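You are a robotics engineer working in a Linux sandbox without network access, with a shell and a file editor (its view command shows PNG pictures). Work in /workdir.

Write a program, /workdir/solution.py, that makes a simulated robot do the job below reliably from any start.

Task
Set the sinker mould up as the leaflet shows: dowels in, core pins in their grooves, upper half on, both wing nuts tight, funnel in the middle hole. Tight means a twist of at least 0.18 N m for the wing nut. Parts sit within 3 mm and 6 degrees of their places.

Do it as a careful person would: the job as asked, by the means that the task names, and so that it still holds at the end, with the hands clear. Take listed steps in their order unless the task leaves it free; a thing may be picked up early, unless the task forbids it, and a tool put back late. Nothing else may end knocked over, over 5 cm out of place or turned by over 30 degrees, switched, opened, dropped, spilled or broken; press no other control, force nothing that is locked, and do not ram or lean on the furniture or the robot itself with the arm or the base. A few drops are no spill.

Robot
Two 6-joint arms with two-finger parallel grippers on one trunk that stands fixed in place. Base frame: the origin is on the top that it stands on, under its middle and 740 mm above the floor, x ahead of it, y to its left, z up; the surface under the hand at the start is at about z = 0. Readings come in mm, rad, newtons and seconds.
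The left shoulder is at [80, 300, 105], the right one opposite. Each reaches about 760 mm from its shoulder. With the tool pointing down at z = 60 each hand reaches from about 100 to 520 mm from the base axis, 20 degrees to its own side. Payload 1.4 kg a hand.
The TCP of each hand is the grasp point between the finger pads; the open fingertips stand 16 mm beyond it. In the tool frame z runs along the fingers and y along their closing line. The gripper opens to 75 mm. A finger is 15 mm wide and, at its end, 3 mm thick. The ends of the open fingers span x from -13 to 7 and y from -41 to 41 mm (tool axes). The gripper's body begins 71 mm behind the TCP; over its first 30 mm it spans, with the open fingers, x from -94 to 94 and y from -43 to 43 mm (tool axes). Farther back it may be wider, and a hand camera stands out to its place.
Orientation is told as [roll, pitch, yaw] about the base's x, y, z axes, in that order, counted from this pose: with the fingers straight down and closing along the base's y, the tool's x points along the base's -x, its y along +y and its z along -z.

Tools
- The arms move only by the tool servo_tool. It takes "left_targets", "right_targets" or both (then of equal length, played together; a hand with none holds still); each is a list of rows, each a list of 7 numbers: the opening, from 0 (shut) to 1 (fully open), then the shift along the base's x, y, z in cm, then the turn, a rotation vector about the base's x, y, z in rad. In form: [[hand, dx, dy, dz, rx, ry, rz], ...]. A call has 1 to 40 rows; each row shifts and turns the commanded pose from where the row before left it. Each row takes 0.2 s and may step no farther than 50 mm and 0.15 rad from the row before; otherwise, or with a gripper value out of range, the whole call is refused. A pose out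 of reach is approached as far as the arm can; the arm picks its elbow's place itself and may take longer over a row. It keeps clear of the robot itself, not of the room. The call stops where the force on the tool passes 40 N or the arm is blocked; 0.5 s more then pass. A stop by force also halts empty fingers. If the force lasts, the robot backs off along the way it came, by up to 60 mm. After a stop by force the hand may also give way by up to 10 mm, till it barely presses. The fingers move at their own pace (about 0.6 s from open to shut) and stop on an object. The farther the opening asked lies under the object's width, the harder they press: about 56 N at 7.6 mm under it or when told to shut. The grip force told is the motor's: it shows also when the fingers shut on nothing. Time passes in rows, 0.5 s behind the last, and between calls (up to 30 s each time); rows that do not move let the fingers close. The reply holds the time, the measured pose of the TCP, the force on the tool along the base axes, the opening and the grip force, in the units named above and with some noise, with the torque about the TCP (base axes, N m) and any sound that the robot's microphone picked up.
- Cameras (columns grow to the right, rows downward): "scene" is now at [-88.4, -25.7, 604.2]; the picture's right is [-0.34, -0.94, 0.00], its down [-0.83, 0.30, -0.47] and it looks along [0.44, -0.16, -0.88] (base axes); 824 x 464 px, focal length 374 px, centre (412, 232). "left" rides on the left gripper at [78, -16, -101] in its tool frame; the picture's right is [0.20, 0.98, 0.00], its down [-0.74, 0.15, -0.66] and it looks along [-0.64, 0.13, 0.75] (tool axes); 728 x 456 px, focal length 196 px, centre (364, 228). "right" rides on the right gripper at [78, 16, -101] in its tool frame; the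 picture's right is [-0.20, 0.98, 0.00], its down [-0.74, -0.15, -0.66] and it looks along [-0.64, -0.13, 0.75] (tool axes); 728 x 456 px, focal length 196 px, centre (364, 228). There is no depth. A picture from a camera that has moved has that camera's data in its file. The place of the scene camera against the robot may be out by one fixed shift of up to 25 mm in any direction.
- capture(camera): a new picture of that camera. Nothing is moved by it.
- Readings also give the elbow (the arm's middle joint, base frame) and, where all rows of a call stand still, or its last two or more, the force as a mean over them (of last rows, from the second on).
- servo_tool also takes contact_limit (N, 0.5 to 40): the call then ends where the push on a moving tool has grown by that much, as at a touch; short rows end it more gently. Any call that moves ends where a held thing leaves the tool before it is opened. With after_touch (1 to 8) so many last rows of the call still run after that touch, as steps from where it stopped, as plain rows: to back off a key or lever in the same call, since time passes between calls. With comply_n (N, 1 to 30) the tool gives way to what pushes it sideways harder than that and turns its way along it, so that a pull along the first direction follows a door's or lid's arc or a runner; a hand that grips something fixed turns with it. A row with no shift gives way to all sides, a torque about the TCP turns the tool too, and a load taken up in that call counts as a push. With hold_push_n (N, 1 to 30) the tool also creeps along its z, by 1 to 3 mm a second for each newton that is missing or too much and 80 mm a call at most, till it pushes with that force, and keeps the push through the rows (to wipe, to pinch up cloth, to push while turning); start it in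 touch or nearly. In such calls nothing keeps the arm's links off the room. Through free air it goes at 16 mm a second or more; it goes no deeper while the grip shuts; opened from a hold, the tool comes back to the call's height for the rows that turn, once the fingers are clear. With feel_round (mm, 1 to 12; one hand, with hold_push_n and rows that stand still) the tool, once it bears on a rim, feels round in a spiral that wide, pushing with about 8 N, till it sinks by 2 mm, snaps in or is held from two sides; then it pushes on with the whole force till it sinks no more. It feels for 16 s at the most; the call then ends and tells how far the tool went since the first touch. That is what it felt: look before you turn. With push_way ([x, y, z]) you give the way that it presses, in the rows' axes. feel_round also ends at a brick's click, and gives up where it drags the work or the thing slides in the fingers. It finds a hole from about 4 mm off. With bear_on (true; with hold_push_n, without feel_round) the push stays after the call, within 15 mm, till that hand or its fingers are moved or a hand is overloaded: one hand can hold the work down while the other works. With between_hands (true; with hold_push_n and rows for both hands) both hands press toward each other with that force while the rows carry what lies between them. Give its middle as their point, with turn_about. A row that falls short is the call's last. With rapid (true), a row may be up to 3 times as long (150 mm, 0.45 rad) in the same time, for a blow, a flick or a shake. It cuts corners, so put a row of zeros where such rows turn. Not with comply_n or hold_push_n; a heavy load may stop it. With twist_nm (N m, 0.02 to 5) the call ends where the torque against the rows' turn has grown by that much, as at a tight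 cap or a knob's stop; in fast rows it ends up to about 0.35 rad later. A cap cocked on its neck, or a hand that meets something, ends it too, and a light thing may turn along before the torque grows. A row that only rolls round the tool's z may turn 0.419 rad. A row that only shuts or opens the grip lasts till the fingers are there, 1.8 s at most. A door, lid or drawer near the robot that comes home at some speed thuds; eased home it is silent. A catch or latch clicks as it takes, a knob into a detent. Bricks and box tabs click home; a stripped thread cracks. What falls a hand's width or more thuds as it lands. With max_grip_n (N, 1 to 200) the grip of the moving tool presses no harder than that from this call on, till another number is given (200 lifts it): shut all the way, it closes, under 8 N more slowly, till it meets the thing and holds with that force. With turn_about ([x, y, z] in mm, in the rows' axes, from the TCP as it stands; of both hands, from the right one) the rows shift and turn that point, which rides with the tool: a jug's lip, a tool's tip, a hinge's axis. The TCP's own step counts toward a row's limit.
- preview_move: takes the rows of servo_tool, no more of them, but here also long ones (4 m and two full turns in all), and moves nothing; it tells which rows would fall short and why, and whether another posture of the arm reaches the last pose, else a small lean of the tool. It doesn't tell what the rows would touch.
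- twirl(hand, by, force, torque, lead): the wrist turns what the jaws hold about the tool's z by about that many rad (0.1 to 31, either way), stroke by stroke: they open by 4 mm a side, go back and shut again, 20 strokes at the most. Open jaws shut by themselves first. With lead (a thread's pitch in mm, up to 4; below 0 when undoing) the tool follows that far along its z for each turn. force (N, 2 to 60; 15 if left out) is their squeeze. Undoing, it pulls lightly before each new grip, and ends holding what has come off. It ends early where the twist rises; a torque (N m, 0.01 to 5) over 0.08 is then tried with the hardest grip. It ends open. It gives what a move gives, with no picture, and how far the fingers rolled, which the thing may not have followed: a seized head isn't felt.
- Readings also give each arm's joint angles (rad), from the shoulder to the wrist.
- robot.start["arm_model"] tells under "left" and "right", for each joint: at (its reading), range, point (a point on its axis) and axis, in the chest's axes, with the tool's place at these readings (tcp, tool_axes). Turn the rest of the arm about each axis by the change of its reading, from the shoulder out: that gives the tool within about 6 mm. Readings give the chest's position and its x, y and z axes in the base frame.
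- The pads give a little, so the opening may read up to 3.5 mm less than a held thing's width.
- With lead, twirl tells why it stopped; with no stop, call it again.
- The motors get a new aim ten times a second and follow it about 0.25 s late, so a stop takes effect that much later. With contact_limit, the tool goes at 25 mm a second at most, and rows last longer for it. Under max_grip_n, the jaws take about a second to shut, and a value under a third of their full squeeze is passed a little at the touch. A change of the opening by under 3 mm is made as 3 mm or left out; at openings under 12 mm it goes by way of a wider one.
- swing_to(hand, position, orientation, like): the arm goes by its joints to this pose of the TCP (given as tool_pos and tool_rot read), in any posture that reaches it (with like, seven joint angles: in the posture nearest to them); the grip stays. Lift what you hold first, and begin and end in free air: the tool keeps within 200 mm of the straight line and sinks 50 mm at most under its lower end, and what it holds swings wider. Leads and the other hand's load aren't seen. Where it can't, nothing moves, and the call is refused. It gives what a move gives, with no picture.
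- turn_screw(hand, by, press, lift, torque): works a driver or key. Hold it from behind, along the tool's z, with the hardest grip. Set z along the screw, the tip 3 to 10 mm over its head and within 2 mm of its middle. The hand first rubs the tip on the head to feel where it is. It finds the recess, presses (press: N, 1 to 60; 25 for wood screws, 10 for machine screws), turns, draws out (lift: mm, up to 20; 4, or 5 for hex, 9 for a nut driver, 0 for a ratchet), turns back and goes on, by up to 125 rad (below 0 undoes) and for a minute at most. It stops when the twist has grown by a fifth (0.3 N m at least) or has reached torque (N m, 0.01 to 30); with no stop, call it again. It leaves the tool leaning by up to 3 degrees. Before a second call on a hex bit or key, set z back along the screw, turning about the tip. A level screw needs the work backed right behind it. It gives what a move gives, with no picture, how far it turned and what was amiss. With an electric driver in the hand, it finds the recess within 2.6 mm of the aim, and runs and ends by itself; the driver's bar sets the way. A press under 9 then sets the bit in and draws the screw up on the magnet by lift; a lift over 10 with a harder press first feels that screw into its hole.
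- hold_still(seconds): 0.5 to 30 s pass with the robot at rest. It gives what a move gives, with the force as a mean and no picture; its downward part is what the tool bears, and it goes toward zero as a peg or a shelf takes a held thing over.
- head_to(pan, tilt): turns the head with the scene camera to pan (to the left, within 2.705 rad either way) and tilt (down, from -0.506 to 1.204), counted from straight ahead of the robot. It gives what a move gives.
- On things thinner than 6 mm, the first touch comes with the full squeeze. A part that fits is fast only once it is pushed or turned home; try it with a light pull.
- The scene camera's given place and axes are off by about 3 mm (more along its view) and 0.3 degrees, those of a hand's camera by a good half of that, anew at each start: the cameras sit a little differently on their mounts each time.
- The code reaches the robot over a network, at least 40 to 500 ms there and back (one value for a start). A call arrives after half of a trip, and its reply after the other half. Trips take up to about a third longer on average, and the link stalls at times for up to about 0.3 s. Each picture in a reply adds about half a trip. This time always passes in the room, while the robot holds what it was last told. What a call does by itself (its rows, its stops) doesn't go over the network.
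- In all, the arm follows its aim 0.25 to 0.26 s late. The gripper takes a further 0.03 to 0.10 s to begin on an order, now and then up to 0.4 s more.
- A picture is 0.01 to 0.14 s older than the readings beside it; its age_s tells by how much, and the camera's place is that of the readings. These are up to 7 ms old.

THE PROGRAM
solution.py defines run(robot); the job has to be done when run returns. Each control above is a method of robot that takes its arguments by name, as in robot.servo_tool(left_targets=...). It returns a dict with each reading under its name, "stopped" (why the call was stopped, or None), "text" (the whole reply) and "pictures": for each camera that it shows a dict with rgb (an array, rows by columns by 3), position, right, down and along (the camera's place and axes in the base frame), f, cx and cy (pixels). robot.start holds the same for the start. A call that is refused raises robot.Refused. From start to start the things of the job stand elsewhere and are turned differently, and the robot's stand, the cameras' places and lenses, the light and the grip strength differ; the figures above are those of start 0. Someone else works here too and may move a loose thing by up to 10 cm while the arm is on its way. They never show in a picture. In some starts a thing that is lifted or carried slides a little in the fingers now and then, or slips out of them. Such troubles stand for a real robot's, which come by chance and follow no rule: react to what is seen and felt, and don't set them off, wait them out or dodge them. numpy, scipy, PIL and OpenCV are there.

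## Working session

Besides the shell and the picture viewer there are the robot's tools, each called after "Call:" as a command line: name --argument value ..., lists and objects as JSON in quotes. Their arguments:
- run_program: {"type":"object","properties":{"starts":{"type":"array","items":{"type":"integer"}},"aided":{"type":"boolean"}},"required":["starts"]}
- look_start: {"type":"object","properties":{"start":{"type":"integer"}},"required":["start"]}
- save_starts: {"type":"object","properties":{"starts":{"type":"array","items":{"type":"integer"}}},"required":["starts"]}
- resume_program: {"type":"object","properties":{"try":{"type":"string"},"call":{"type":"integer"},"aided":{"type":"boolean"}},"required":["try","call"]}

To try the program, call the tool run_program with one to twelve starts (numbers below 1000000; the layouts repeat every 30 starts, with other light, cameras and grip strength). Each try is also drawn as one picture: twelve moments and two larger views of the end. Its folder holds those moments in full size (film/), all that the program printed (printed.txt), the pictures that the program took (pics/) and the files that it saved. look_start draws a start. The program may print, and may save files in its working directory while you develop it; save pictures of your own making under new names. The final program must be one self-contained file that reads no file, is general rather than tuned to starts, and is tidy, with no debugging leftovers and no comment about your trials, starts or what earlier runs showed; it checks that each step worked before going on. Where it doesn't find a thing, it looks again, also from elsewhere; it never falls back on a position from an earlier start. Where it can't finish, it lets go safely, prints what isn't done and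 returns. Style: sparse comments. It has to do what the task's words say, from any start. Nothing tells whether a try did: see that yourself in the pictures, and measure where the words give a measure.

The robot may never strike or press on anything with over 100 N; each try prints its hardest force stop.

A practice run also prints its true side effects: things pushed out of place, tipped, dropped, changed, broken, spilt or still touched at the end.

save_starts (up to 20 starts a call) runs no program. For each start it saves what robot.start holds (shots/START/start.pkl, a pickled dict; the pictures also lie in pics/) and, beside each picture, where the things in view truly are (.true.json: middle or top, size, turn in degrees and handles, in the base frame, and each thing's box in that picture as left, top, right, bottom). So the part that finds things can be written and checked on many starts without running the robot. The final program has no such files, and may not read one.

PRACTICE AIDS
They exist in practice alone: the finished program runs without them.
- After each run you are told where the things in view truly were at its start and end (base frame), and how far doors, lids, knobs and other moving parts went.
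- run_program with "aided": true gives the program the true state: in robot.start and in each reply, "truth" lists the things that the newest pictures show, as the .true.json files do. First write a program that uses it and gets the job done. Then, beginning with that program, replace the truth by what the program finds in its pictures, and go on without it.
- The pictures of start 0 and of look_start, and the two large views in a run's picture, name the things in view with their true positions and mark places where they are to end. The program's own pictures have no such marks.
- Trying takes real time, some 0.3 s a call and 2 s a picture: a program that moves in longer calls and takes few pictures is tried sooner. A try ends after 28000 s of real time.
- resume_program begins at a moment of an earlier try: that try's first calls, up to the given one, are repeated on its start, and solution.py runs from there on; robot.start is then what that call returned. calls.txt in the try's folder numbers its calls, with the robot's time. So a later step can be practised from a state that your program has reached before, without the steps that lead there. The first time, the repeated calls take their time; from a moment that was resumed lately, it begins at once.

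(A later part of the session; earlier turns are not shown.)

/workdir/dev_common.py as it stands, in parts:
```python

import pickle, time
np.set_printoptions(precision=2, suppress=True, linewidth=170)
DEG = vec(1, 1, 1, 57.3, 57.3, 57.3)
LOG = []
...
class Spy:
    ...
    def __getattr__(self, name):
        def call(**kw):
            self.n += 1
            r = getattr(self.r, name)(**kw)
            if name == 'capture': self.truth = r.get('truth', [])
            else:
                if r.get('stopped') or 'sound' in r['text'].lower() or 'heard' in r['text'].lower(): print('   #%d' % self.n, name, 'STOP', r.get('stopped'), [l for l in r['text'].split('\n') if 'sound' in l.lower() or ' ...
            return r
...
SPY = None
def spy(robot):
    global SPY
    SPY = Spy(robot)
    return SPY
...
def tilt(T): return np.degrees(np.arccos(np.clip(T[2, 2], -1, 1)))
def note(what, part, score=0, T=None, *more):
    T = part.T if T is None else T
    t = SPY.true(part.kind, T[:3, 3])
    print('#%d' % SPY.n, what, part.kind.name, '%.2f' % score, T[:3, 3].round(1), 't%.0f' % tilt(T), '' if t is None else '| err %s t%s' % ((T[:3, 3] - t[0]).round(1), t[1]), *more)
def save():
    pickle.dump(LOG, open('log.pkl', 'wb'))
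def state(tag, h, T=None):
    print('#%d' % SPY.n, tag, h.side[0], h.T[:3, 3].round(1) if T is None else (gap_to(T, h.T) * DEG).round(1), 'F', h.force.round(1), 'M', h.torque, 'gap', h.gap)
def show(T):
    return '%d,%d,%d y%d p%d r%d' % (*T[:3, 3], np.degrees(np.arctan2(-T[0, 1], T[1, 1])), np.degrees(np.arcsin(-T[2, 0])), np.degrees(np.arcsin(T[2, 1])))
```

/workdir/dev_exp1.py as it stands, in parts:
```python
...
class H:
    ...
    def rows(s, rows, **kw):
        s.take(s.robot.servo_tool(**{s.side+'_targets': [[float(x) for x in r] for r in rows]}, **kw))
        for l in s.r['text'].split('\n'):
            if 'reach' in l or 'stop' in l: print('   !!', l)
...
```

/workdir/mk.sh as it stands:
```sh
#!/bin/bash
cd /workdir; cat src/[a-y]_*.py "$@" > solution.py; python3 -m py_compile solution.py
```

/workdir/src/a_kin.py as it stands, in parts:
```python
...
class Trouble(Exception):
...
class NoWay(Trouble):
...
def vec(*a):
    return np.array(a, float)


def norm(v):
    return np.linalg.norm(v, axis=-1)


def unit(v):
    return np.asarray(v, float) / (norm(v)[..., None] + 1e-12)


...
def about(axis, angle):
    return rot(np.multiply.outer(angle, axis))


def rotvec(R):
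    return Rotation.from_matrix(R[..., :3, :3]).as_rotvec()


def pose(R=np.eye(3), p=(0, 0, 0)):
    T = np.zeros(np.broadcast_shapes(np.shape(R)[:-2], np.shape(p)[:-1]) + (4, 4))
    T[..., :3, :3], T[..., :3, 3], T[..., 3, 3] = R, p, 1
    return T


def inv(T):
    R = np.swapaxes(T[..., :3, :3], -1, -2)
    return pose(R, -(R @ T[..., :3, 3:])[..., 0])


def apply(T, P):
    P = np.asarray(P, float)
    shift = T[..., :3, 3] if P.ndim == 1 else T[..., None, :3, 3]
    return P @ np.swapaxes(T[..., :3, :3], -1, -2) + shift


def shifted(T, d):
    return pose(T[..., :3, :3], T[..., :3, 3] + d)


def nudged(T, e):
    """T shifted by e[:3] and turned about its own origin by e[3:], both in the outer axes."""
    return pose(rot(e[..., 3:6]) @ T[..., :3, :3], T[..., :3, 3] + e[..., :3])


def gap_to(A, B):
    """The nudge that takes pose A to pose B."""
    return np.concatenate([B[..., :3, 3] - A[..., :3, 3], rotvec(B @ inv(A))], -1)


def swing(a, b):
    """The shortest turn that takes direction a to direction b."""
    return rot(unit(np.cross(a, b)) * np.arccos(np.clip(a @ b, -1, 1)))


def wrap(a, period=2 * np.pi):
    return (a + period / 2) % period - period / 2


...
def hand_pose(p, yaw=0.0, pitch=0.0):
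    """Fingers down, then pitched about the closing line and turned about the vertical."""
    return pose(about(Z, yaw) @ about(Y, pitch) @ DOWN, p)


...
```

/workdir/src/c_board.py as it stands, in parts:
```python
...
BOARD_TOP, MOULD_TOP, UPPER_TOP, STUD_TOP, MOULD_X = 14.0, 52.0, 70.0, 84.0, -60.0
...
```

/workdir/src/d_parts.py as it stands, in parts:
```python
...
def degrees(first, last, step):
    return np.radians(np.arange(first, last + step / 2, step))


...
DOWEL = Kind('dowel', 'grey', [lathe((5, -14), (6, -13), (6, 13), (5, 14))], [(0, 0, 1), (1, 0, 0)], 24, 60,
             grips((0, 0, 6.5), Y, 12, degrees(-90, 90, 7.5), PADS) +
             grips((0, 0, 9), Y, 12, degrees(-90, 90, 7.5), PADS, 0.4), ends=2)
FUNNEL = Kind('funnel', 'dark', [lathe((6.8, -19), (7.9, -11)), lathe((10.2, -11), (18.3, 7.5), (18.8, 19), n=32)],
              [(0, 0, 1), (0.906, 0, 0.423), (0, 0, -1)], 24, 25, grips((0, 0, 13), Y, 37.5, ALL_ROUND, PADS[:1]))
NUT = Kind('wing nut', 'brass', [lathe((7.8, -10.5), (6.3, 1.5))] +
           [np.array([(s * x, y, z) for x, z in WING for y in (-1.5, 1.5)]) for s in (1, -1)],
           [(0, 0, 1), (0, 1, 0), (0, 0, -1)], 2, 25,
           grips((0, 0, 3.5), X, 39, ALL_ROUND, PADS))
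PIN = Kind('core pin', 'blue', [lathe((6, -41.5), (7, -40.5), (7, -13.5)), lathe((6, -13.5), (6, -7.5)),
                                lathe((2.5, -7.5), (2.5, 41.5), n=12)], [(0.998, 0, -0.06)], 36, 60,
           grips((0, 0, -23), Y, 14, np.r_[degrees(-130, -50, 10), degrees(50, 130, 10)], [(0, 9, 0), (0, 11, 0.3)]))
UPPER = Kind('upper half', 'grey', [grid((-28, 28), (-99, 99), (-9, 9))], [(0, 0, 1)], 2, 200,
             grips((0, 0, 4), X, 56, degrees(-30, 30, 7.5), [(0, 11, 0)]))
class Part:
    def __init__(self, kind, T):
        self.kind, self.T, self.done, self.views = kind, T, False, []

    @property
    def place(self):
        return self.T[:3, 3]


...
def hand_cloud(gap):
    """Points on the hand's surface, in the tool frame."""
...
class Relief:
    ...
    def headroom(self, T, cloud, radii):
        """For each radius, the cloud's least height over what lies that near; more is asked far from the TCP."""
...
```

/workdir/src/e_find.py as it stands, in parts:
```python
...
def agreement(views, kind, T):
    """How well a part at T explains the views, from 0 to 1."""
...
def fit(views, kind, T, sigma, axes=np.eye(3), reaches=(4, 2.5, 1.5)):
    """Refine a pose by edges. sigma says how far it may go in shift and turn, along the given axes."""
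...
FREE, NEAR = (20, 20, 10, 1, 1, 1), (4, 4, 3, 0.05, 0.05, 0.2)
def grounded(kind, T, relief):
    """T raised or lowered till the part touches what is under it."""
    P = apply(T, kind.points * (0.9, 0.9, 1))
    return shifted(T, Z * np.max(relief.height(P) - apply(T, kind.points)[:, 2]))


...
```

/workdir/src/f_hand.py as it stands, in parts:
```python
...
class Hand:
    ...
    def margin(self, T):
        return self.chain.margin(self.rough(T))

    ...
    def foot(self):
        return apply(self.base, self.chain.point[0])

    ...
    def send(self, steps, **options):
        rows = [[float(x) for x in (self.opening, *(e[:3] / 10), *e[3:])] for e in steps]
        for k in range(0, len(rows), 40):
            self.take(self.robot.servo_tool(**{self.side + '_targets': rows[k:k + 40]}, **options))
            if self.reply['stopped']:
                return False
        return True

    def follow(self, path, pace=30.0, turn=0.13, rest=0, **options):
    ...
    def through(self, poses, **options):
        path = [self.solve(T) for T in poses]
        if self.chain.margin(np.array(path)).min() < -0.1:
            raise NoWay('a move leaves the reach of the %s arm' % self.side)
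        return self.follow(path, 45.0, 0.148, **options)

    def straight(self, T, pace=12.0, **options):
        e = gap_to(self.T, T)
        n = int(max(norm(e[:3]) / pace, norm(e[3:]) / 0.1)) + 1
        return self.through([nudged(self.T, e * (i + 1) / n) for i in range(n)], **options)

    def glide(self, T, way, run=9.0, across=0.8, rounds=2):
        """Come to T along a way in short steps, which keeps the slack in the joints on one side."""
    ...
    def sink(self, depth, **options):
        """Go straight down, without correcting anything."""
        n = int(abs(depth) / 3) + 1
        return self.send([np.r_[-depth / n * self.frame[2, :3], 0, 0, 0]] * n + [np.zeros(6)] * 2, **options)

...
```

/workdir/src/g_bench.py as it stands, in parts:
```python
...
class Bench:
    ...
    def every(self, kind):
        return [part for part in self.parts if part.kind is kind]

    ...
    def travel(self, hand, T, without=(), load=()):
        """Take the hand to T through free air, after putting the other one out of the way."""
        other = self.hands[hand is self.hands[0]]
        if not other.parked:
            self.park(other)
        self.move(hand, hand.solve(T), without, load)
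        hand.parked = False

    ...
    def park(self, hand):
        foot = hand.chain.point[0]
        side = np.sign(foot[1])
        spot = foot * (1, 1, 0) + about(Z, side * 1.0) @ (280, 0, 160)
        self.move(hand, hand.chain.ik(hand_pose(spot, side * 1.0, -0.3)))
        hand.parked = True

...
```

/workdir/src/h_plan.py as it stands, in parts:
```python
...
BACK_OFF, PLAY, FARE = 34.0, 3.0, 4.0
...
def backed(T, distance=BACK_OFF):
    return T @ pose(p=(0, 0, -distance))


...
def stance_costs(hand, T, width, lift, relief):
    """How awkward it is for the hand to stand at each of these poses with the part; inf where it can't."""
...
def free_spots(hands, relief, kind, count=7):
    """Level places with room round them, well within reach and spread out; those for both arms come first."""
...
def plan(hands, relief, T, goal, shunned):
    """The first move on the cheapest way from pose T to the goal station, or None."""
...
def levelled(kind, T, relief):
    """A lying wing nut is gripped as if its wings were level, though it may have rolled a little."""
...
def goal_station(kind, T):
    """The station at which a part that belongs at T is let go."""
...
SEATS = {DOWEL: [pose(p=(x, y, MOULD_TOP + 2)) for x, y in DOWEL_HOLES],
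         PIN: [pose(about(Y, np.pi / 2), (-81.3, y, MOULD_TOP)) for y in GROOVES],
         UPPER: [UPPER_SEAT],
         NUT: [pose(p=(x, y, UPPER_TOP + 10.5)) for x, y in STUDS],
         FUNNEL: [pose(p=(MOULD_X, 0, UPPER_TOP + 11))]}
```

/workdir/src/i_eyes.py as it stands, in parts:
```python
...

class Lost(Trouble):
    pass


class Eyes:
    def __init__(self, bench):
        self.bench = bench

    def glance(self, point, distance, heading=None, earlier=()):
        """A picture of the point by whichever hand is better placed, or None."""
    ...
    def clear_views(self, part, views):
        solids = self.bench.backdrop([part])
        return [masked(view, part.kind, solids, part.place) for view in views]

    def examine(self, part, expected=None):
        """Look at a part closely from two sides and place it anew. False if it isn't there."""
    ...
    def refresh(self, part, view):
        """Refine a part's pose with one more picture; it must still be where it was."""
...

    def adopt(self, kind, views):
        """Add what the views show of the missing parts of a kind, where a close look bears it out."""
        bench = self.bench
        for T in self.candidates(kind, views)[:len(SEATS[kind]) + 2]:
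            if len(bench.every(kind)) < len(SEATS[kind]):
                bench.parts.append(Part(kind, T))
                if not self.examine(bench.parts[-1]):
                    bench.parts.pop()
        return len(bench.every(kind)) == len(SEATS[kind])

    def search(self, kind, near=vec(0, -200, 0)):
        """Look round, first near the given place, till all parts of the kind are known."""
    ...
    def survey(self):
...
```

```bash
cd /workdir && sed -n '/^def prospects/,/^def pinched/p' src/h_plan.py | head -60 && ls src
```

```text
def prospects(hands, relief, goal):
    """The stopovers, each with the cost of going on from there to the goal."""
    kind, nodes = goal.kind, stopovers(hands, relief, goal.kind)
    ahead = np.array([station_costs(hand, goal, relief)[0] for hand in hands])
    for depth in range(3):
        onward = np.array([np.min([station_costs(hand, regrip, relief, np.isfinite(a))[0] + a + kind.costs + FARE
                                   for hand, a in zip(hands, ahead)]) for _, regrip in nodes])
        for k in np.argsort(onward)[:30 * (depth < 2)]:
            ahead = np.minimum(ahead, [station_costs(hand, nodes[k][0], relief)[0] + onward[k] for hand in hands])
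    return [(put, cost) for (put, _), cost in zip(nodes, onward) if np.isfinite(cost)]


def cheapest(hands, relief, start, ends, shunned):
    """The cheapest move to one of the (station, further cost) pairs, or None. shunned lists tool poses that failed."""
    kind, best = start.kind, None
    for hand in hands:
        taking, starts = station_costs(hand, start, relief)
        for T in shunned:
            taking += 2.5 * (norm((starts @ kind.grips - T)[:, :3, :3].reshape(-1, 9)) < 0.4)
        for station, further in ends if np.isfinite(taking).any() else ():
            putting, poses = station_costs(hand, station, relief, np.isfinite(taking))
            costs = taking + putting + kind.costs + FARE + further + norm((poses - starts)[:, :3, 3]) / 300
            g = costs.argmin()
            if costs[g] < (best.cost if best else np.inf):
                best = Move(costs[g], hand, g, starts[g], poses[g], station, start.lift)
    return best


def plan(hands, relief, T, goal, shunned):
    """The first move on the cheapest way from pose T to the goal station, or None."""
    start = Station(goal.kind, levelled(goal.kind, T, relief), 40 if goal.kind is UPPER else 20)
    move = cheapest(hands, relief, start, [(goal, 0)], shunned)
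    if move and move.cost < 2 * FARE + 1.5:
        return move
    stops = prospects(hands, relief, goal)
    move = cheapest(hands, relief, start, [(goal, 0)] + stops, shunned)
    if goal.kind is not UPPER and stops and (move is None or move.cost > 4 * FARE + 1):
        other = fetch(hands, relief, goal.kind, T, stops, shunned)
        if other and (move is None or other.cost + 1 < move.cost):
            return other
    return move


def pinched(kind, T):
a_kin.py
b_view.py
c_board.py
d_parts.py
e_find.py
f_hand.py
g_bench.py
h_plan.py
i_eyes.py
j_skill.py
```

```bash
cd /workdir && cat > src/j_skill.py <<'EOF'


# ---------------------------------------------------------------- handling one part

ENTRY = {DOWEL: 9, UPPER: 32, FUNNEL: 8}
TWIST, PITCH = 0.33, 1.25


def squared(kind, held, width):
    """The pose in the hand that a part takes once the flat pads have closed on it."""
    grips = inv(kind.grips[kind.widths == width][:, None]) @ inv(kind.alike)
    lines = np.unique(grips[..., 1, :].reshape(-1, 4).round(3), axis=0)
    line = lines[(lines[:, :3] @ held[1, :3]).argmax()]
    if kind.round and abs(line[2]) < 0.5:
        line = np.r_[unit(held[1, :3] * (1, 1, 0)), 0]
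    turn = swing(held[:3, :3] @ line[:3], Y)
    return pose(turn @ held[:3, :3], vec(held[0, 3], line[3], held[2, 3]))


def easiest_yaw(hand, point):
    """The middle of the range through which the hand can turn above this point."""
    yaws = np.arctan2(*(point - hand.foot())[1::-1]) + degrees(-180, 180, 5)
    free = hand.margin(hand_pose(point + 12 * Z, yaws)) > 0.05
    if free.sum() < 24:
        raise NoWay('the %s hand cannot turn a wing nut here' % hand.side)
    return yaws[free].mean()


def yaw_of(T, near):
    return near + wrap(np.arctan2(-T[0, 1], T[1, 1]) - near)


class Carry:
    """A part on its way in a hand."""

    def __init__(self, eyes, part, move):
        self.eyes, self.bench, self.part, self.move = eyes, eyes.bench, part, move
        self.hand, self.kind, self.held = move.hand, move.station.kind, None

    @property
    def T(self):
        return self.hand.T @ self.held

    def holding(self):
        return self.held is not None and self.hand.gap > max(self.gap - 4, 0.4 * self.gap)

    def look(self):
        if not self.holding():
            raise Lost('the %s slipped out of the fingers' % self.kind.name)
        view = self.bench.look(self.hand, [apply(self.held, piece) for piece in self.kind.pieces], True)
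        mark(self)
        return view

    def play(self, T):
        """The widest opening of the fingers that has room at this pose."""
        relief = self.bench.relief([self.part])
        for play in (9, 7, 5, 4):
            gap = min(self.move.width + 2 * play, 75)
            if relief.headroom(np.array([T, backed(T, 15)]), hand_cloud(gap), [4]).min() > 0.8:
                return gap
        return self.move.width + 2 * PLAY

    def take(self):
        bench, hand, part, move = self.bench, self.hand, self.part, self.move
        relief = bench.relief([part])
        grip = inv(levelled(self.kind, part.T, relief)) @ move.start @ move.grip
        hand.grip(self.play(move.start @ move.grip))
        bench.travel(hand, backed(move.start @ move.grip))
        self.eyes.refresh(part, bench.look(hand))
        part.T = levelled(self.kind, part.T, relief)
        T = part.T @ grip
        hand.straight(backed(T, 22))
        hand.glide(T, T[:3, 2], 15, 1.5, 1)
        room = relief.headroom(hand.T[None], hand_cloud(hand.gap), [0])[0, 0]
        if room < 6 and self.kind in (NUT, DOWEL) and abs(part.T[2, 2]) < 0.7:
            hand.sink(room + 1.5)
        state('at grip %.1f' % room, hand, T)
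        bench.look(hand)
        hand.grip(0, self.kind.force)
        state('shut %d' % move.width, hand, T)
        if abs(hand.gap + 1.5 - move.width) > 3 if self.kind is part.kind else hand.gap < 0.8:
            raise Missed('the fingers closed to %.0f mm on the %s' % (hand.gap, self.kind.name))
        self.held, self.gap = squared(self.kind, inv(hand.T) @ part.T, move.width), hand.gap
        self.look()
        part.T = None
        hand.straight(shifted(hand.T, move.lift * Z))
        self.look()
        note('lifted', part, 0, self.T, self.held[:3, 3])

    def bring(self, T):
        self.bench.travel(self.hand, T @ inv(self.held), load=[apply(self.held, self.kind.cloud)])
        self.look()
        note('brought', self.part, 0, self.T)

    def aligned(self, end):
        """Of the poses that look the same as this one, the one that keeps the hand nearest to the planned pose."""
        options = end @ self.kind.alike
        return options[norm((options @ inv(self.held) - end @ self.move.grip)[:, :3, :3].reshape(-1, 9)).argmin()]

    def insert(self, end, entry, least=3.5):
        """Lower the part to its end pose; entry is how far above that it meets the rim."""
        hand = self.hand
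        for attempt in range(4):
            hand.glide(shifted(end, (entry + 2) * Z) @ inv(self.held), -Z)
            state('hover', hand, end @ inv(self.held))
            self.look()
            note('hover', self.part, 0, self.T)
            hand.sink(self.T[2, 3] - end[2, 3])
            state('sunk', hand, end @ inv(self.held))
            if self.T[2, 3] - end[2, 3] > entry - least:
                hand.send([np.zeros(6)] * 4, hold_push_n=10, feel_round=4, push_way=[0, 0, -1])
                state('FELT', hand, end @ inv(self.held))
            self.look()
            note('in', self.part, 0, self.T)
            if self.T[2, 3] - end[2, 3] < entry - least:
                return
            hand.straight(shifted(hand.T, 10 * Z))
            self.look()
        raise Trouble('the %s does not go in' % self.kind.name)

    def lay(self, end):
        self.hand.glide(shifted(end, 5 * Z) @ inv(self.held), -Z)
        self.hand.sink(self.T[2, 3] - end[2, 3] + 1)
        state('laid', self.hand, end @ inv(self.held))
        self.look()
        note('laid', self.part, 0, self.T)

    def start_thread(self, point):
        """Set the nut on its stud and give it the first half turn."""
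        middle = easiest_yaw(self.hand, point)

        def nut(yaw, z):
            R = hand_pose((0, 0, 0), yaw)[:3, :3] @ self.held[:3, :3]
            return pose(swing(R[:, 2], Z) @ R, (*point[:2], z))

        self.bring(nut(middle + np.pi / 2, point[2] + 16))
        self.insert(nut(middle + np.pi / 2, point[2] - 9), 9, 3)
        z = self.T[2, 3]
        self.hand.through([nut(yaw, z) @ inv(self.held) for yaw in middle + degrees(83, -90, -7.5)], twist_nm=0.2)
        state('turned', self.hand)

    def put(self):
        kind, final, end = self.kind, self.move.station.final, self.aligned(self.move.end)
        if final and kind is NUT:
            self.start_thread(end[:3, 3])
        elif final and kind in ENTRY:
            self.bring(shifted(end, (ENTRY[kind] + 16) * Z))
            self.insert(end, ENTRY[kind])
        else:
            self.bring(shifted(end, 16 * Z))
            self.lay(end)
            if final:
                self.hand.straight(shifted(self.hand.T, (self.move.station.rest[0, 3] + 1 - self.T[0, 3]) * X), 1.5, rest=2)
                state('pushed', self.hand, end @ inv(self.held))
        self.release()

    def release(self):
        hand = self.hand
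        self.part.T, self.held = self.T, None
        hand.grip(self.play(hand.T))
        hand.straight(backed(hand.T))

    def give_up(self):
        """Set down what is still held, on a free spot, and draw the hand back."""
        hand, part = self.hand, self.part
        if self.holding():
            part.T = None
            hand.straight(shifted(hand.T, 25 * Z))
            relief, load = self.bench.relief(), apply(self.held, self.kind.cloud)
            turns = about(Z, degrees(-60, 60, 30)) @ self.T[:3, :3]
            ends = np.array([grounded(self.kind, pose(R, spot), relief) for R in turns
                             for spot in [self.move.start[:3, 3], *free_spots([hand], relief, self.kind)]])
            costs = stance_costs(hand, ends @ inv(self.held), self.move.width, 20, relief)
            end = ends[costs.argmin()]
            self.bring(shifted(end, 16 * Z))
            self.lay(end)
            self.release()
        else:
            if self.held is not None:
                part.T = self.T
            hand.grip(max(self.play(hand.T), hand.gap + 4))
            hand.straight(backed(hand.T, 25))


class Tightening:
    """Runs a wing nut down its stud by half turns, holding it at the wing tips."""

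    def __init__(self, eyes, part, seat):
        self.eyes, self.bench, self.part, self.seat = eyes, eyes.bench, part, seat[:3, 3]
        self.hand = self.bench.hands[int(self.seat[1] > 0)]
        self.middle, self.idle = easiest_yaw(self.hand, self.seat), []

    def over(self, yaw):
        return hand_pose((*self.seat[:2], self.part.place[2] + 10.5), yaw)

    def wings(self):
        """The hand's yaw at which the pads meet the wing tips, with the longest stroke ahead."""
        return self.middle + 0.4 + wrap(np.arctan2(self.part.T[1, 0], self.part.T[0, 0]) + np.pi / 2 - self.middle - 0.4, np.pi)

    def turn_to(self, yaw, **options):
        now = yaw_of(self.hand.T, self.middle)
        return self.hand.through([self.over(a) for a in np.linspace(now, yaw, int(abs(yaw - now) / 0.125) + 2)[1:]], **options)

    def take_hold(self):
        hand, part = self.hand, self.part
        self.turn_to(self.wings())
        for _ in range(2):
            views = self.eyes.clear_views(part, [self.bench.look(hand)])
            T = fit(views, NUT, part.T, (0.3, 0.3, 1.5, 0.01, 0.01, 0.15))
            note('stroke', part, agreement(views, NUT, T), T, np.degrees(gap_to(part.T, T)[5]).round(1))
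            if agreement(views, NUT, T) < 0.3:
                raise Lost('the wing nut is not on its stud')
            part.T = pose(swing(T[:3, 2], Z) @ T[:3, :3], (*self.seat[:2], max(T[2, 3], self.seat[2])))
            far = abs(self.wings() - yaw_of(hand.T, self.middle)) > 0.3
            self.turn_to(self.wings())
            if not far:
                break
        hand.grip(0, 200)
        if abs(hand.gap - 37.7) > 2.5:
            raise Missed('the fingers closed to %.0f mm on the wing nut' % hand.gap)

    def stroke(self):
        """Turn as far as the wrist goes. True once the nut is tight."""
        hand, end, start = self.hand, self.middle - np.pi / 2, self.hand.T
        measuring = not self.idle and self.part.place[2] > self.seat[2] + 3
        if not measuring and self.part.place[2] > self.seat[2] + 1.5:
            self.turn_to(end, twist_nm=0.15)
        readings, tight = [], False
        while not tight and len(readings) < 24 and yaw_of(hand.T, self.middle) > end + 0.12:
            self.turn_to(max(yaw_of(hand.T, self.middle) - 0.2, end), rest=2)
            readings.append((yaw_of(hand.T, self.middle), hand.torque[2]))
            twists = [twist - (np.interp(yaw, *zip(*self.idle)) if self.idle else 0.08) for yaw, twist in readings]
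            tight = len(twists) > 1 and min(twists[-1], twists[-2] + 0.08) > TWIST
        if readings: say('twists', np.array([t for _, t in readings]), hand.gap, hand.force)
        if measuring and len(readings) > 8 and not tight:
            self.idle = sorted(readings)
        turned = wrap(yaw_of(start, self.middle) - yaw_of(hand.T, self.middle) - 2) + 2
        self.part.T = nudged(self.part.T, np.r_[-PITCH * turned / (2 * np.pi) * Z, -turned * Z])
        hand.grip(55)
        return tight

    def run(self):
        hand, tight = self.hand, False
        hand.grip(55)
        self.bench.travel(hand, backed(self.over(self.wings())))
        self.eyes.refresh(self.part, self.bench.look(hand))
        try:
            hand.straight(self.over(self.wings()))
            for _ in range(24):
                self.take_hold()
                if self.stroke():
                    return
            raise Trouble('the wing nut does not get tight')
        finally:
            hand.grip(55)
            hand.straight(backed(hand.T))
EOF
cat > src/k_job.py <<'EOF'


# ---------------------------------------------------------------- the job

STEPS = [(kind, seat) for kind in (DOWEL, PIN, UPPER, NUT, FUNNEL) for seat in SEATS[kind]]


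def seated(part, seat):
    """Whether a part sits at this seat; a wing nut may still be high on its stud."""
    kind, off = part.kind, part.place - seat[:3, 3]
    options = seat @ kind.alike
    if kind is UPPER:
        turn = norm(rotvec(options @ inv(part.T))).min()
    else:
        turn = np.arccos(np.minimum(options[:, :3, 2] @ part.T[:3, 2], 1)).min()
    if kind is NUT:
        return norm(off[:2]) < 2.5 and off[2] < 12 and turn < 0.2
    return norm(off * (1, 1, 0.7)) < 2.4 and turn < (0.03 if kind is UPPER else 0.085)


class Job:
    def __init__(self, robot):
        self.bench = Bench(robot)
        self.eyes = Eyes(self.bench)
        self.filled = [None] * len(STEPS)

    def next_part(self, kind, seat, shunned):
        """A loose part of the kind, freshly looked at, and the first move for it; no move if it is at the seat."""
        bench, goal = self.bench, goal_station(kind, seat)
        loose = [part for part in bench.every(kind) if not part.done]
        if not loose and not self.eyes.search(kind):
            raise Trouble('a %s cannot be found' % kind.name)
        loose = [part for part in bench.every(kind) if not part.done]
        for part in sorted(loose, key=lambda part: (not part.handled, norm(part.place - seat[:3, 3]))):
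            if not self.eyes.examine(part, seat if norm(part.place - seat[:3, 3]) < 12 else None):
                self.eyes.find_again(part)
                raise Lost('the %s was not where it had been' % kind.name)
            if seated(part, seat):
                return part, None
            move = plan(bench.hands, bench.relief([part]), part.T, goal, shunned)
            if move:
                return part, move
        raise NoWay('no grip reaches the %s' % kind.name)

    def fill(self, kind, seat):
        """Bring a part of this kind to the seat, by as many moves as it takes."""
        shunned, setbacks = [], 0
        for _ in range(20):
            carry = None
            try:
                part, move = self.next_part(kind, seat, shunned)
                part.handled = True
                if move:
                    say('PLAN', kind.name, '%.1f' % move.cost, move.hand.side, move.width, show(move.start @ move.grip), '->', show(move.end @ move.grip), move.station.final)
                    carry = Carry(self.eyes, part, move)
                    carry.take()
                    carry.put()
                    continue
                if kind is NUT and not part.tight:
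                    Tightening(self.eyes, part, seat).run()
                    part.tight = True
                    continue
                if kind is NUT and part.place[2] > seat[2, 3] + 2.5:
                    part.tight = False
                    raise Trouble('the wing nut is stuck above its seat')
                part.done = True
                return part
            except Trouble as trouble:
                print('Setback: %s.' % trouble)
                setbacks += 1
                if carry:
                    shunned.append(move.start @ move.grip)
                    carry.give_up()
                if setbacks > 7:
                    raise
        raise Trouble('the %s does not stay in its place' % kind.name)

    def review(self):
        """Look over what is in place and still in sight; what has shifted counts as not done."""
        covered = self.filled[len(SEATS[DOWEL] + SEATS[PIN])] is not None
        views = []
        for _ in range(2):
            views += [view for view in [self.eyes.glance(vec(MOULD_X - 15, 0, MOULD_TOP), 90, None, views)] if view]
        for k, (part, (kind, seat)) in enumerate(zip(self.filled, STEPS)):
            if part and not (covered and kind in (DOWEL, PIN)):
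                part.done = self.eyes.confirm(part, views) or (self.eyes.examine(part, seat) and seated(part, seat))
                if not part.done:
                    self.filled[k], part.tight = None, False

    def run(self):
        self.eyes.survey()
        for stage in (len(SEATS[DOWEL] + SEATS[PIN]), len(STEPS)):
            for _ in range(4):
                for k, step in enumerate(STEPS[:stage]):
                    self.filled[k] = self.filled[k] or self.fill(*step)
                self.review()
                if all(self.filled[:stage]):
                    break
            else:
                raise Trouble('parts keep leaving their places')

    def finish(self):
        for hand in self.bench.hands:
            try:
                hand.grip(75)
                self.bench.park(hand)
            except Trouble as trouble:
                print('The %s hand is not parked: %s.' % (hand.side, trouble))


def run(robot):
    job = None
    try:
        job = Job(robot)
        job.run()
    except Trouble as trouble:
        print('Cannot go on: %s.' % trouble)
    if job:
        job.finish()
    left = [kind.name for k, (kind, _) in enumerate(STEPS) if not (job and job.filled[k])]
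    print('Not done: %s.' % ', '.join(left) if left else 'The mould is set up.')
EOF
python3 - <<'EOF'
p='/workdir/src/i_eyes.py'; s=open(p).read()
s=s.replace('''class Lost(Trouble):
    pass
''','''class Lost(Trouble):
    pass


class Missed(Trouble):
    pass
''')
s=s.replace('''    def adopt(self, kind, views):''','''    def confirm(self, part, views):
        """Whether the views show the part just where it was last seen."""
        views = self.clear_views(part, views)
        T = fit(views, part.kind, part.T, NEAR)
        note('confirm', part, agreement(views, part.kind, T), T, (T[:3, 3] - part.place).round(1))
        return agreement(views, part.kind, T) > part.kind.sure and norm((T[:3, 3] - part.place) * (1, 1, 0.6)) < 1.2

    def find_again(self, part):
        self.bench.parts.remove(part)
        if self.search(part.kind, part.place):
            self.bench.parts[-1].handled = part.handled

    def adopt(self, kind, views):''')
open(p,'w').write(s)
p='/workdir/src/d_parts.py'; s=open(p).read()
s=s.replace("        self.kind, self.T, self.done, self.views = kind, T, False, []\n","        self.kind, self.T, self.views = kind, T, []\n        self.handled = self.tight = self.done = False\n")
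open(p,'w').write(s)
p='/workdir/src/f_hand.py'; s=open(p).read()
s=s.replace('''            self.take(self.robot.servo_tool(**{self.side + '_targets': rows[k:k + 40]}, **options))
''','''            try:
                self.take(self.robot.servo_tool(**{self.side + '_targets': rows[k:k + 40]}, **options))
            except self.robot.Refused as refusal:
                raise Trouble('a move was refused: %s' % refusal)
''')
open(p,'w').write(s)
p='/workdir/dev_common.py'; s=open(p).read()
s=s.replace("import pickle, time\n","import pickle, time, builtins\nOUT = []\ndef say(*a):\n    OUT.append(' '.join(str(x) for x in a))\ndef print(*a):\n    say(*a); builtins.print('#%d' % SPY.n, *a)\n")
s=s.replace("if r.get('stopped') or 'sound' in r['text'].lower() or 'heard' in r['text'].lower(): print('   #%d' % self.n,","if r.get('stopped') or 'sound' in r['text'].lower() or 'heard' in r['text'].lower(): say('   #%d' % self.n,")
s=s.replace("    print('#%d' % SPY.n, what,","    say('#%d' % SPY.n, what,").replace("    print('#%d' % SPY.n, tag,","    say('#%d' % SPY.n, tag,")
s=s.replace("    pickle.dump(LOG, open('log.pkl', 'wb'))","    pickle.dump(LOG, open('log.pkl', 'wb')); open('notes.txt', 'w').write('\\n'.join(OUT) + '\\n')")
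s+='''def mark(c):
    LOG[-1].update(held=c.held, kind=c.kind.name, carry=id(c), width=c.move.width)
_run = run
def run(robot):
    robot = spy(robot)
    try:
        _run(robot)
    finally:
        save()
'''
open(p,'w').write(s)
EOF
./mk.sh dev_common.py && echo ok
```

```text
ok
```

Call:
run_program --starts '[0]' --aided true

```text
start 0: the program ran to its end; ended at 3410 s after 1941 calls; force stops 0; side effects: none; picture: runs/020_start0/film.png
truly, at the start (base frame, mm): core pin middle [267.0, 210.0, 28.0], turned -90.0 degrees; core pin middle [267.0, 160.0, 28.0], turned -90.0 degrees; core pin middle [382.0, 210.0, 28.0], turned -90.0 degrees; core pin middle [382.0, 160.0, 28.0], turned -90.0 degrees; steel dowel middle [355.0, -141.0, 28.0], turned 32.0 degrees; steel dowel middle [220.0, -281.0, 6.0], turned 180.0 degrees; upper mould half middle [405.0, 0.0, 30.0], turned -90.0 degrees; pouring funnel middle [306.0, -172.0, 33.0], turned 29.0 degrees; wing nut middle [357.0, -291.0, 8.0], turned -91.0 degrees; wing nut middle [299.0, -241.0, 22.0], turned -115.0 degrees; casting board middle [340.0, 0.0, 14.0], turned -90.0 degrees; sinker mould middle [266.0, 0.0, 49.0], turned -90.0 degrees; mould leaflet middle [622.0, -29.0, 133.0], turned -88.0 degrees
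truly, at the end (base frame, mm): core pin middle [268.0, 210.0, 28.0], turned -90.0 degrees; core pin middle [268.0, 160.0, 28.0], turned -90.0 degrees; core pin middle [383.0, 210.0, 28.0], turned -90.0 degrees; core pin middle [383.0, 160.0, 28.0], turned -90.0 degrees; steel dowel middle [298.0, -69.0, 54.0], turned 27.0 degrees; steel dowel middle [256.0, 60.0, 58.0], turned -53.0 degrees; upper mould half middle [405.0, 0.0, 30.0], turned -90.0 degrees; pouring funnel middle [306.0, -172.0, 33.0], turned 29.0 degrees; wing nut middle [357.0, -291.0, 8.0], turned -91.0 degrees; wing nut middle [298.0, -243.0, 22.0], turned -115.0 degrees
#372 Setback: the dowel was not where it had been.
#589 Setback: a dowel cannot be found.
#809 Setback: a dowel cannot be found.
#1031 Setback: a dowel cannot be found.
#1257 Setback: a dowel cannot be found.
#1493 Setback: a dowel cannot be found.
#1721 Setback: a dowel cannot be found.
#1937 Setback: a dowel cannot be found.
#1937 Cannot go on: a dowel cannot be found.
#1941 Not done: dowel, core pin, core pin, core pin, core pin, upper half, wing nut, wing nut, funnel.
```

```bash
cd /workdir; head -75 runs/020_start0/notes.txt | cut -c1-190
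```

```text
#24 examine funnel 0.88 [ -25.8 -190.1   28.2] t65 | err [  8.2 -18.1  -4.8] t0
#26 examine funnel 0.86 [ -33.6 -172.    33. ] t0 | err [ 0.4  0.  -0. ] t0
#28 examine wing nut 0.89 [ -40.9 -241.2   21.8] t90 | err [ 0.1 -0.2 -0.2] t90
#30 examine wing nut 0.89 [ -41.  -240.8   21.8] t90 | err [-0.   0.2 -0.2] t90
#32 examine wing nut 0.88 [  17.2 -290.4    7.8] t90 | err [ 0.2  0.6 -0.2] t90
#34 examine wing nut 0.86 [  17.  -291.     7.7] t90 | err [ 0.  -0.  -0.3] t90
#36 examine dowel 0.74 [-119.2 -280.2    6. ] t90 | err [ 0.8  0.8 -0. ] t90
#38 examine dowel 0.76 [-119.2 -281.2    6. ] t90 | err [ 0.8 -0.2  0. ] t90
#40 examine dowel 0.76 [  14.8 -141.1   28. ] t0 | err [-0.2 -0.1 -0. ] t0
#42 examine dowel 0.74 [  15. -141.   28.] t0 | err [-0.  0. -0.] t0
#44 examine dowel 0.76 [  14.8 -141.1   28. ] t0 | err [-0.2 -0.1 -0. ] t0
#46 examine dowel 0.75 [  15.1 -141.    28. ] t0 | err [ 0.1  0.  -0. ] t0
PLAN dowel 4.4 right 12 14,-141,41 y35 p7 r0 -> -44,-68,70 y45 p7 r0 True
#49 refresh dowel 0.81 [  15.  -140.9   27.7] t0 | err [-0.   0.1 -0.3] t0
#54 at grip 12.9 r [-0.7 -0.3  0.6  0.1  0.1 -0. ] F [2.3 1.4 0.7] M [-0.05  0.08  0.01] gap 30.2
#56 shut 12 r [-0.8  0.8  0.2 -0.1 -0.1  0.3] F [0.5 0.  1.7] M [ 0.02  0.05 -0.02] gap 10.4
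#59 lifted dowel 0.00 [  14.2 -140.8   41.7] t0 | err [ 0.2  0.2 -0.3] t0 [ 0.75  0.   13.62]
#61 brought dowel 0.00 [-42.3 -67.5  85.6] t0 | err [-0.3  0.5 -0.4] t0
#65 hover r [ 0.5 -0.3 12.9  0.3 -0.2 -0.1] F [1.6 1.3 1. ] M [-0.06  0.06 -0.03] gap 10.4
#66 hover dowel 0.00 [-43.4 -67.5  70.5] t1 | err [-0.4  0.5 -0.5] t1
#67 sunk r [-0.5  0.1 -0.2  0.1 -0.2  0.1] F [0.8 0.2 0.8] M [0.   0.03 0.02] gap 10.4
#68 in dowel 0.00 [-44.1 -67.9  56.8] t0 | err [-0.1  0.1 -0.2] t0
#73 examine dowel 0.76 [-43.7 -68.1  54.6] t0 | err [ 0.3 -0.1  0.6] t0
#75 examine dowel 0.65 [-43.7 -67.9  54.5] t1 | err [0.3 0.1 0.5] t0
#77 examine dowel 0.58 [-42.5 -67.2  52.3] t1 | err [ 1.5  0.8 -1.7] t0
#79 examine dowel 0.72 [-118.9 -283.     6. ] t90 | err [ 1.1 -2.  -0. ] t90
#81 examine dowel 0.76 [-119.1 -281.     6. ] t90 | err [ 0.9  0.  -0. ] t90
PLAN dowel 9.5 right 12 -118,-291,16 y-89 p-29 r0 -> -83,60,67 y45 p59 r0 True
#84 refresh dowel 0.76 [-119.3 -281.3    6.1] t90 | err [ 0.7 -0.3  0.1] t90
#90 at grip 2.3 r [-0.4 -0.4  0.9  0.1 -0.  -0.1] F [-2.2 -2.4  7.5] M [-0.16  0.06  0.06] gap 29.5
#92 shut 12 r [-0.1 -0.5  1.1  0.3  0.2 -0.4] F [-1.2 -1.3  4.3] M [-0.05  0.05  0.04] gap 10.4
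#95 lifted dowel 0.00 [-118.8 -281.6   19.9] t90 | err [ 0.2 -0.6 -0.1] t90 [ 3.42  0.   15.93]
#97 brought dowel 0.00 [-76.9  65.8  84.7] t180 | err [0.1 0.8 0.7] t1
#101 hover r [-0.1  0.6 11.5 -0.2  0.1 -0.1] F [-0.6 -1.2  0.4] M [-0.03  0.02 -0.02] gap 10.4
#102 hover dowel 0.00 [-77.2  69.1  68.6] t180 | err [0.8 0.1 0.6] t0
#103 sunk r [ 1.3  5.8  9.   1.5 -0.5  0.1] F [-0.6  0.   2.9] M [-0.07  0.07 -0.02] gap 10.4
#104 FELT r [ 3.2 11.4  1.4 16.5 -6.2 -0.2] F [-1.3 -1.3  8.3] M [ 0.09 -0.06  0.02] gap 10.4
#105 in dowel 0.00 [-62.7  82.7  64.3] t161 | err [ 7.3  1.7 -2.7] t16
#115 hover r [-1.  -2.6  9.6 -0.9  0.5  0.3] F [0.2 2.  2.8] M [-0.11  0.01 -0.04] gap 10.4
#116 hover dowel 0.00 [-79.4  65.4  66.3] t179 | err [0.6 0.4 0.3] t1
#117 sunk r [-1.3  2.   8.6  0.7 -0.6  0. ] F [-0.8 -0.6  4.5] M [-0.05 -0.02 -0.01] gap 10.4
#118 FELT r [-3.3 -0.7  0.9 12.2 -5.3 -1.5] F [-0.6 -1.   8.7] M [ 0.14 -0.06  0.05] gap 10.4
#119 in dowel 0.00 [-67.3  69.8  60.9] t165 | err [ 8.7  1.8 -4.1] t16
#124 examine dowel 0.43 [-70.3  70.5  66. ] t0 | err [13.7 10.5  8. ] t90
#126 examine dowel 0.52 [-70.1  68.7  66. ] t0 | err [13.9  8.7  8. ] t90
#128 examine dowel 0.42 [-69.9  68.1  66. ] t0 | err [14.1  8.1  8. ] t90
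#137 examine dowel 0.00 [ 33.1 365.4  14. ] t0 | err [117.1 305.4 -44. ] t90
#139 examine dowel 0.00 [ 33.1 365.4  14. ] t0 | err [117.1 305.4 -44. ] t90
#141 examine dowel 0.00 [ 50.6 379.3   6. ] t90 | err [134.6 319.3 -52. ] t90
#143 examine dowel 0.00 [ 50.6 379.3   6. ] t90 | err [134.6 319.3 -52. ] t90
#154 examine dowel 0.00 [ 316.4 -306.4    6. ] t90 | err [ 358.4 -237.4  -48. ] t0
#156 examine dowel 0.10 [ 322.1 -304.3   14. ] t0 | err [ 364.1 -235.3  -40. ] t0
#158 examine dowel 0.00 [   0.  -186.2   28. ] t0 | err [  42.  -117.2  -26. ] t0
#160 examine dowel 0.00 [   0.  -186.2   28. ] t0 | err [  42.  -117.2  -26. ] t0
#198 examine dowel 0.00 [ 189.6 -207.4   17. ] t90 | err [ 231.6 -138.4  -37. ] t0
#200 examine dowel 0.04 [ 186.6 -227.9   13. ] t90 | err [ 228.6 -158.9  -41. ] t0
#220 examine dowel 0.10 [ 196.6 -223.9   13. ] t90 | err [ 238.6 -154.9  -41. ] t0
#222 examine dowel 0.09 [ 196.6 -223.9   13. ] t90 | err [ 238.6 -154.9  -41. ] t0
#233 examine dowel 0.00 [ 187.4 -136.5   15. ] t90 | err [229.4 -67.5 -39. ] t0
#235 examine dowel 0.00 [ 187.4 -136.5   15. ] t90 | err [229.4 -67.5 -39. ] t0
#237 examine dowel 0.00 [ 186.4 -122.4   16. ] t90 | err [228.4 -53.4 -38. ] t0
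#239 examine dowel 0.00 [ 186.4 -122.4   16. ] t90 | err [228.4 -53.4 -38. ] t0
#241 examine dowel 0.00 [ 186.2 -110.7   16. ] t90 | err [228.2 -41.7 -38. ] t0
#243 examine dowel 0.00 [ 186.2 -110.7   16. ] t90 | err [228.2 -41.7 -38. ] t0
#245 examine dowel 0.03 [ 177.2 -179.8   13. ] t90 | err [ 219.2 -110.8  -41. ] t0
#247 examine dowel 0.03 [ 177.2 -179.8   13. ] t90 | err [ 219.2 -110.8  -41. ] t0
#264 examine dowel 0.18 [291.2 213.3  14. ] t0 | err [375.2 153.3 -44. ] t90
#266 examine dowel 0.13 [290.7 215.5  14. ] t0 | err [374.7 155.5 -44. ] t90
#268 examine dowel 0.00 [308.  229.7   6. ] t90 | err [392.  169.7 -52. ] t90
#270 examine dowel 0.00 [308.  229.7   6. ] t90 | err [392.  169.7 -52. ] t90
#272 examine dowel 0.00 [321.1 234.5   6. ] t90 | err [405.1 174.5 -52. ] t90
#274 examine dowel 0.00 [321.1 234.5   6. ] t90 | err [405.1 174.5 -52. ] t90
#283 examine dowel 0.00 [177.2 160.5  21. ] t90 | err [261.2 100.5 -37. ] t90
#285 examine dowel 0.03 [185.2 157.3  13. ] t90 | err [269.2  97.3 -45. ] t90
#305 examine dowel 0.00 [87.3 70.  45. ] t90 | err [171.3  10.  -13. ] t90
```

```bash
cd /workdir && cat > dev_exp10.py <<'EOF'
def _run(robot):
    B = Bench(robot); E = Eyes(B); E.survey()
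    part = max(B.every(DOWEL), key=lambda p: abs(p.T[2, 2]))
    m = plan(B.hands, B.relief([part]), part.T, goal_station(DOWEL, SEATS[DOWEL][0]), ())
    c = Carry(E, part, m); c.take(); h = m.hand
    end = c.aligned(m.end); c.bring(shifted(end, 25 * Z))
    def off(): return (c.T[:3, 3] - (*end[:2, 3], 66)).round(1)
    rng = np.random.default_rng(1)
    for n in range(30):
        r = (0, 1.5, 2.5, 3.5, 5)[n // 6]; a = rng.uniform(0, 6.28)
        T = shifted(end, (r * np.cos(a), r * np.sin(a), 11)) @ inv(c.held)
        h.glide(T, -Z)
        if n % 6 == 0: c.look(); note('hover', part, 0, c.T); h.glide(T, -Z)
        a0 = off(); h.sink(c.T[2, 3] - 66 + 5); a1 = off(); f1 = h.force
        if a1[2] < -2.5: say(n, r, a0, 'plain', a1)
        elif n % 2:
            h.send([np.zeros(6)] * 4, hold_push_n=8, feel_round=5, push_way=[0, 0, -1])
            say(n, r, a0, a1, f1, 'feel', off(), tilt(c.T).round(), h.force, h.reply['stopped'], h.reply['text'][:0])
        else:
            t = np.arange(37) * 2 * np.pi / 9
            P = np.c_[np.cos(t), np.sin(t), 0 * t] * np.minimum(t / 3, 7)[:, None]
            P = np.vstack([P, [0, 0, 0], [0, 0, 0]])
            h.send([np.r_[d, 0, 0, 0] for d in np.diff(P, axis=0)])
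            say(n, r, a0, a1, f1, 'own', off(), tilt(c.T).round(), h.force, h.reply['stopped'])
        h.sink(-(66 + 12 - c.T[2, 3]))
    c.look(); note('end', part, 0, c.T)
    c.insert(end, 9); c.release()
EOF
./mk.sh dev_common.py dev_exp10.py
```

```text
(no output)
```

Call:
run_program --starts '[0,2]' --aided true

```text
start 0: the program ran to its end; ended at 707 s after 370 calls; force stops 0; side effects: none; picture: runs/021_start0/film.png
truly, at the start (base frame, mm): core pin middle [267.0, 210.0, 28.0], turned -90.0 degrees; core pin middle [267.0, 160.0, 28.0], turned -90.0 degrees; core pin middle [382.0, 210.0, 28.0], turned -90.0 degrees; core pin middle [382.0, 160.0, 28.0], turned -90.0 degrees; steel dowel middle [355.0, -141.0, 28.0], turned 32.0 degrees; steel dowel middle [220.0, -281.0, 6.0], turned 180.0 degrees; upper mould half middle [405.0, 0.0, 30.0], turned -90.0 degrees; pouring funnel middle [306.0, -172.0, 33.0], turned 29.0 degrees; wing nut middle [357.0, -291.0, 8.0], turned -91.0 degrees; wing nut middle [299.0, -241.0, 22.0], turned -115.0 degrees; casting board middle [340.0, 0.0, 14.0], turned -90.0 degrees; sinker mould middle [266.0, 0.0, 49.0], turned -90.0 degrees; mould leaflet middle [622.0, -29.0, 133.0], turned -88.0 degrees
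truly, at the end (base frame, mm): core pin middle [268.0, 210.0, 28.0], turned -90.0 degrees; core pin middle [268.0, 160.0, 28.0], turned -90.0 degrees; core pin middle [383.0, 210.0, 28.0], turned -90.0 degrees; core pin middle [383.0, 160.0, 28.0], turned -90.0 degrees; steel dowel middle [296.0, -67.0, 54.0], turned 45.0 degrees; steel dowel middle [220.0, -281.0, 6.0], turned 180.0 degrees; upper mould half middle [405.0, 0.0, 30.0], turned -90.0 degrees; pouring funnel middle [306.0, -172.0, 33.0], turned 29.0 degrees; wing nut middle [357.0, -291.0, 8.0], turned -91.0 degrees; wing nut middle [298.0, -242.0, 22.0], turned -115.0 degrees; sinker mould middle [266.0, 1.0, 49.0], turned -90.0 degrees; casting board middle [340.0, 0.0, 14.0], turned -90.0 degrees; mould leaflet middle [622.0, -29.0, 133.0], turned -88.0 degrees

start 2: the program ran to its end; ended at 681 s after 335 calls; force stops 0; side effects: none; picture: runs/021_start2/film.png
truly, at the start (base frame, mm): core pin middle [267.0, 210.0, 28.0], turned -90.0 degrees; core pin middle [267.0, 160.0, 28.0], turned -90.0 degrees; core pin middle [382.0, 210.0, 28.0], turned -90.0 degrees; core pin middle [382.0, 160.0, 28.0], turned -90.0 degrees; steel dowel middle [468.0, -141.0, 28.0], turned 94.0 degrees; steel dowel middle [437.0, -138.0, 28.0], turned 53.0 degrees; upper mould half middle [405.0, 0.0, 30.0], turned -90.0 degrees; pouring funnel middle [301.0, -241.0, 33.0], turned -50.0 degrees; wing nut middle [169.0, -120.0, 7.0], turned -139.0 degrees; wing nut middle [480.0, -196.0, 22.0], turned -8.0 degrees; casting board middle [340.0, 0.0, 14.0], turned -90.0 degrees; sinker mould middle [266.0, 0.0, 49.0], turned -90.0 degrees; mould leaflet middle [628.0, 27.0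, 133.0], turned -89.0 degrees
truly, at the end (base frame, mm): core pin middle [268.0, 210.0, 28.0], turned -90.0 degrees; core pin middle [268.0, 160.0, 28.0], turned -90.0 degrees; core pin middle [383.0, 210.0, 28.0], turned -90.0 degrees; core pin middle [383.0, 160.0, 28.0], turned -90.0 degrees; steel dowel middle [296.0, -67.0, 54.0], turned 110.0 degrees; steel dowel middle [437.0, -138.0, 28.0], turned 53.0 degrees; upper mould half middle [405.0, 0.0, 30.0], turned -90.0 degrees; pouring funnel middle [301.0, -241.0, 33.0], turned -50.0 degrees; wing nut middle [169.0, -120.0, 7.0], turned -139.0 degrees; wing nut middle [479.0, -196.0, 22.0], turned -8.0 degrees; sinker mould middle [266.0, 0.0, 49.0], turned -90.0 degrees; casting board middle [340.0, 0.0, 14.0], turned -90.0 degrees; mould leaflet middle [628.0, 27.0, 133.0], turned -89.0 degrees
```

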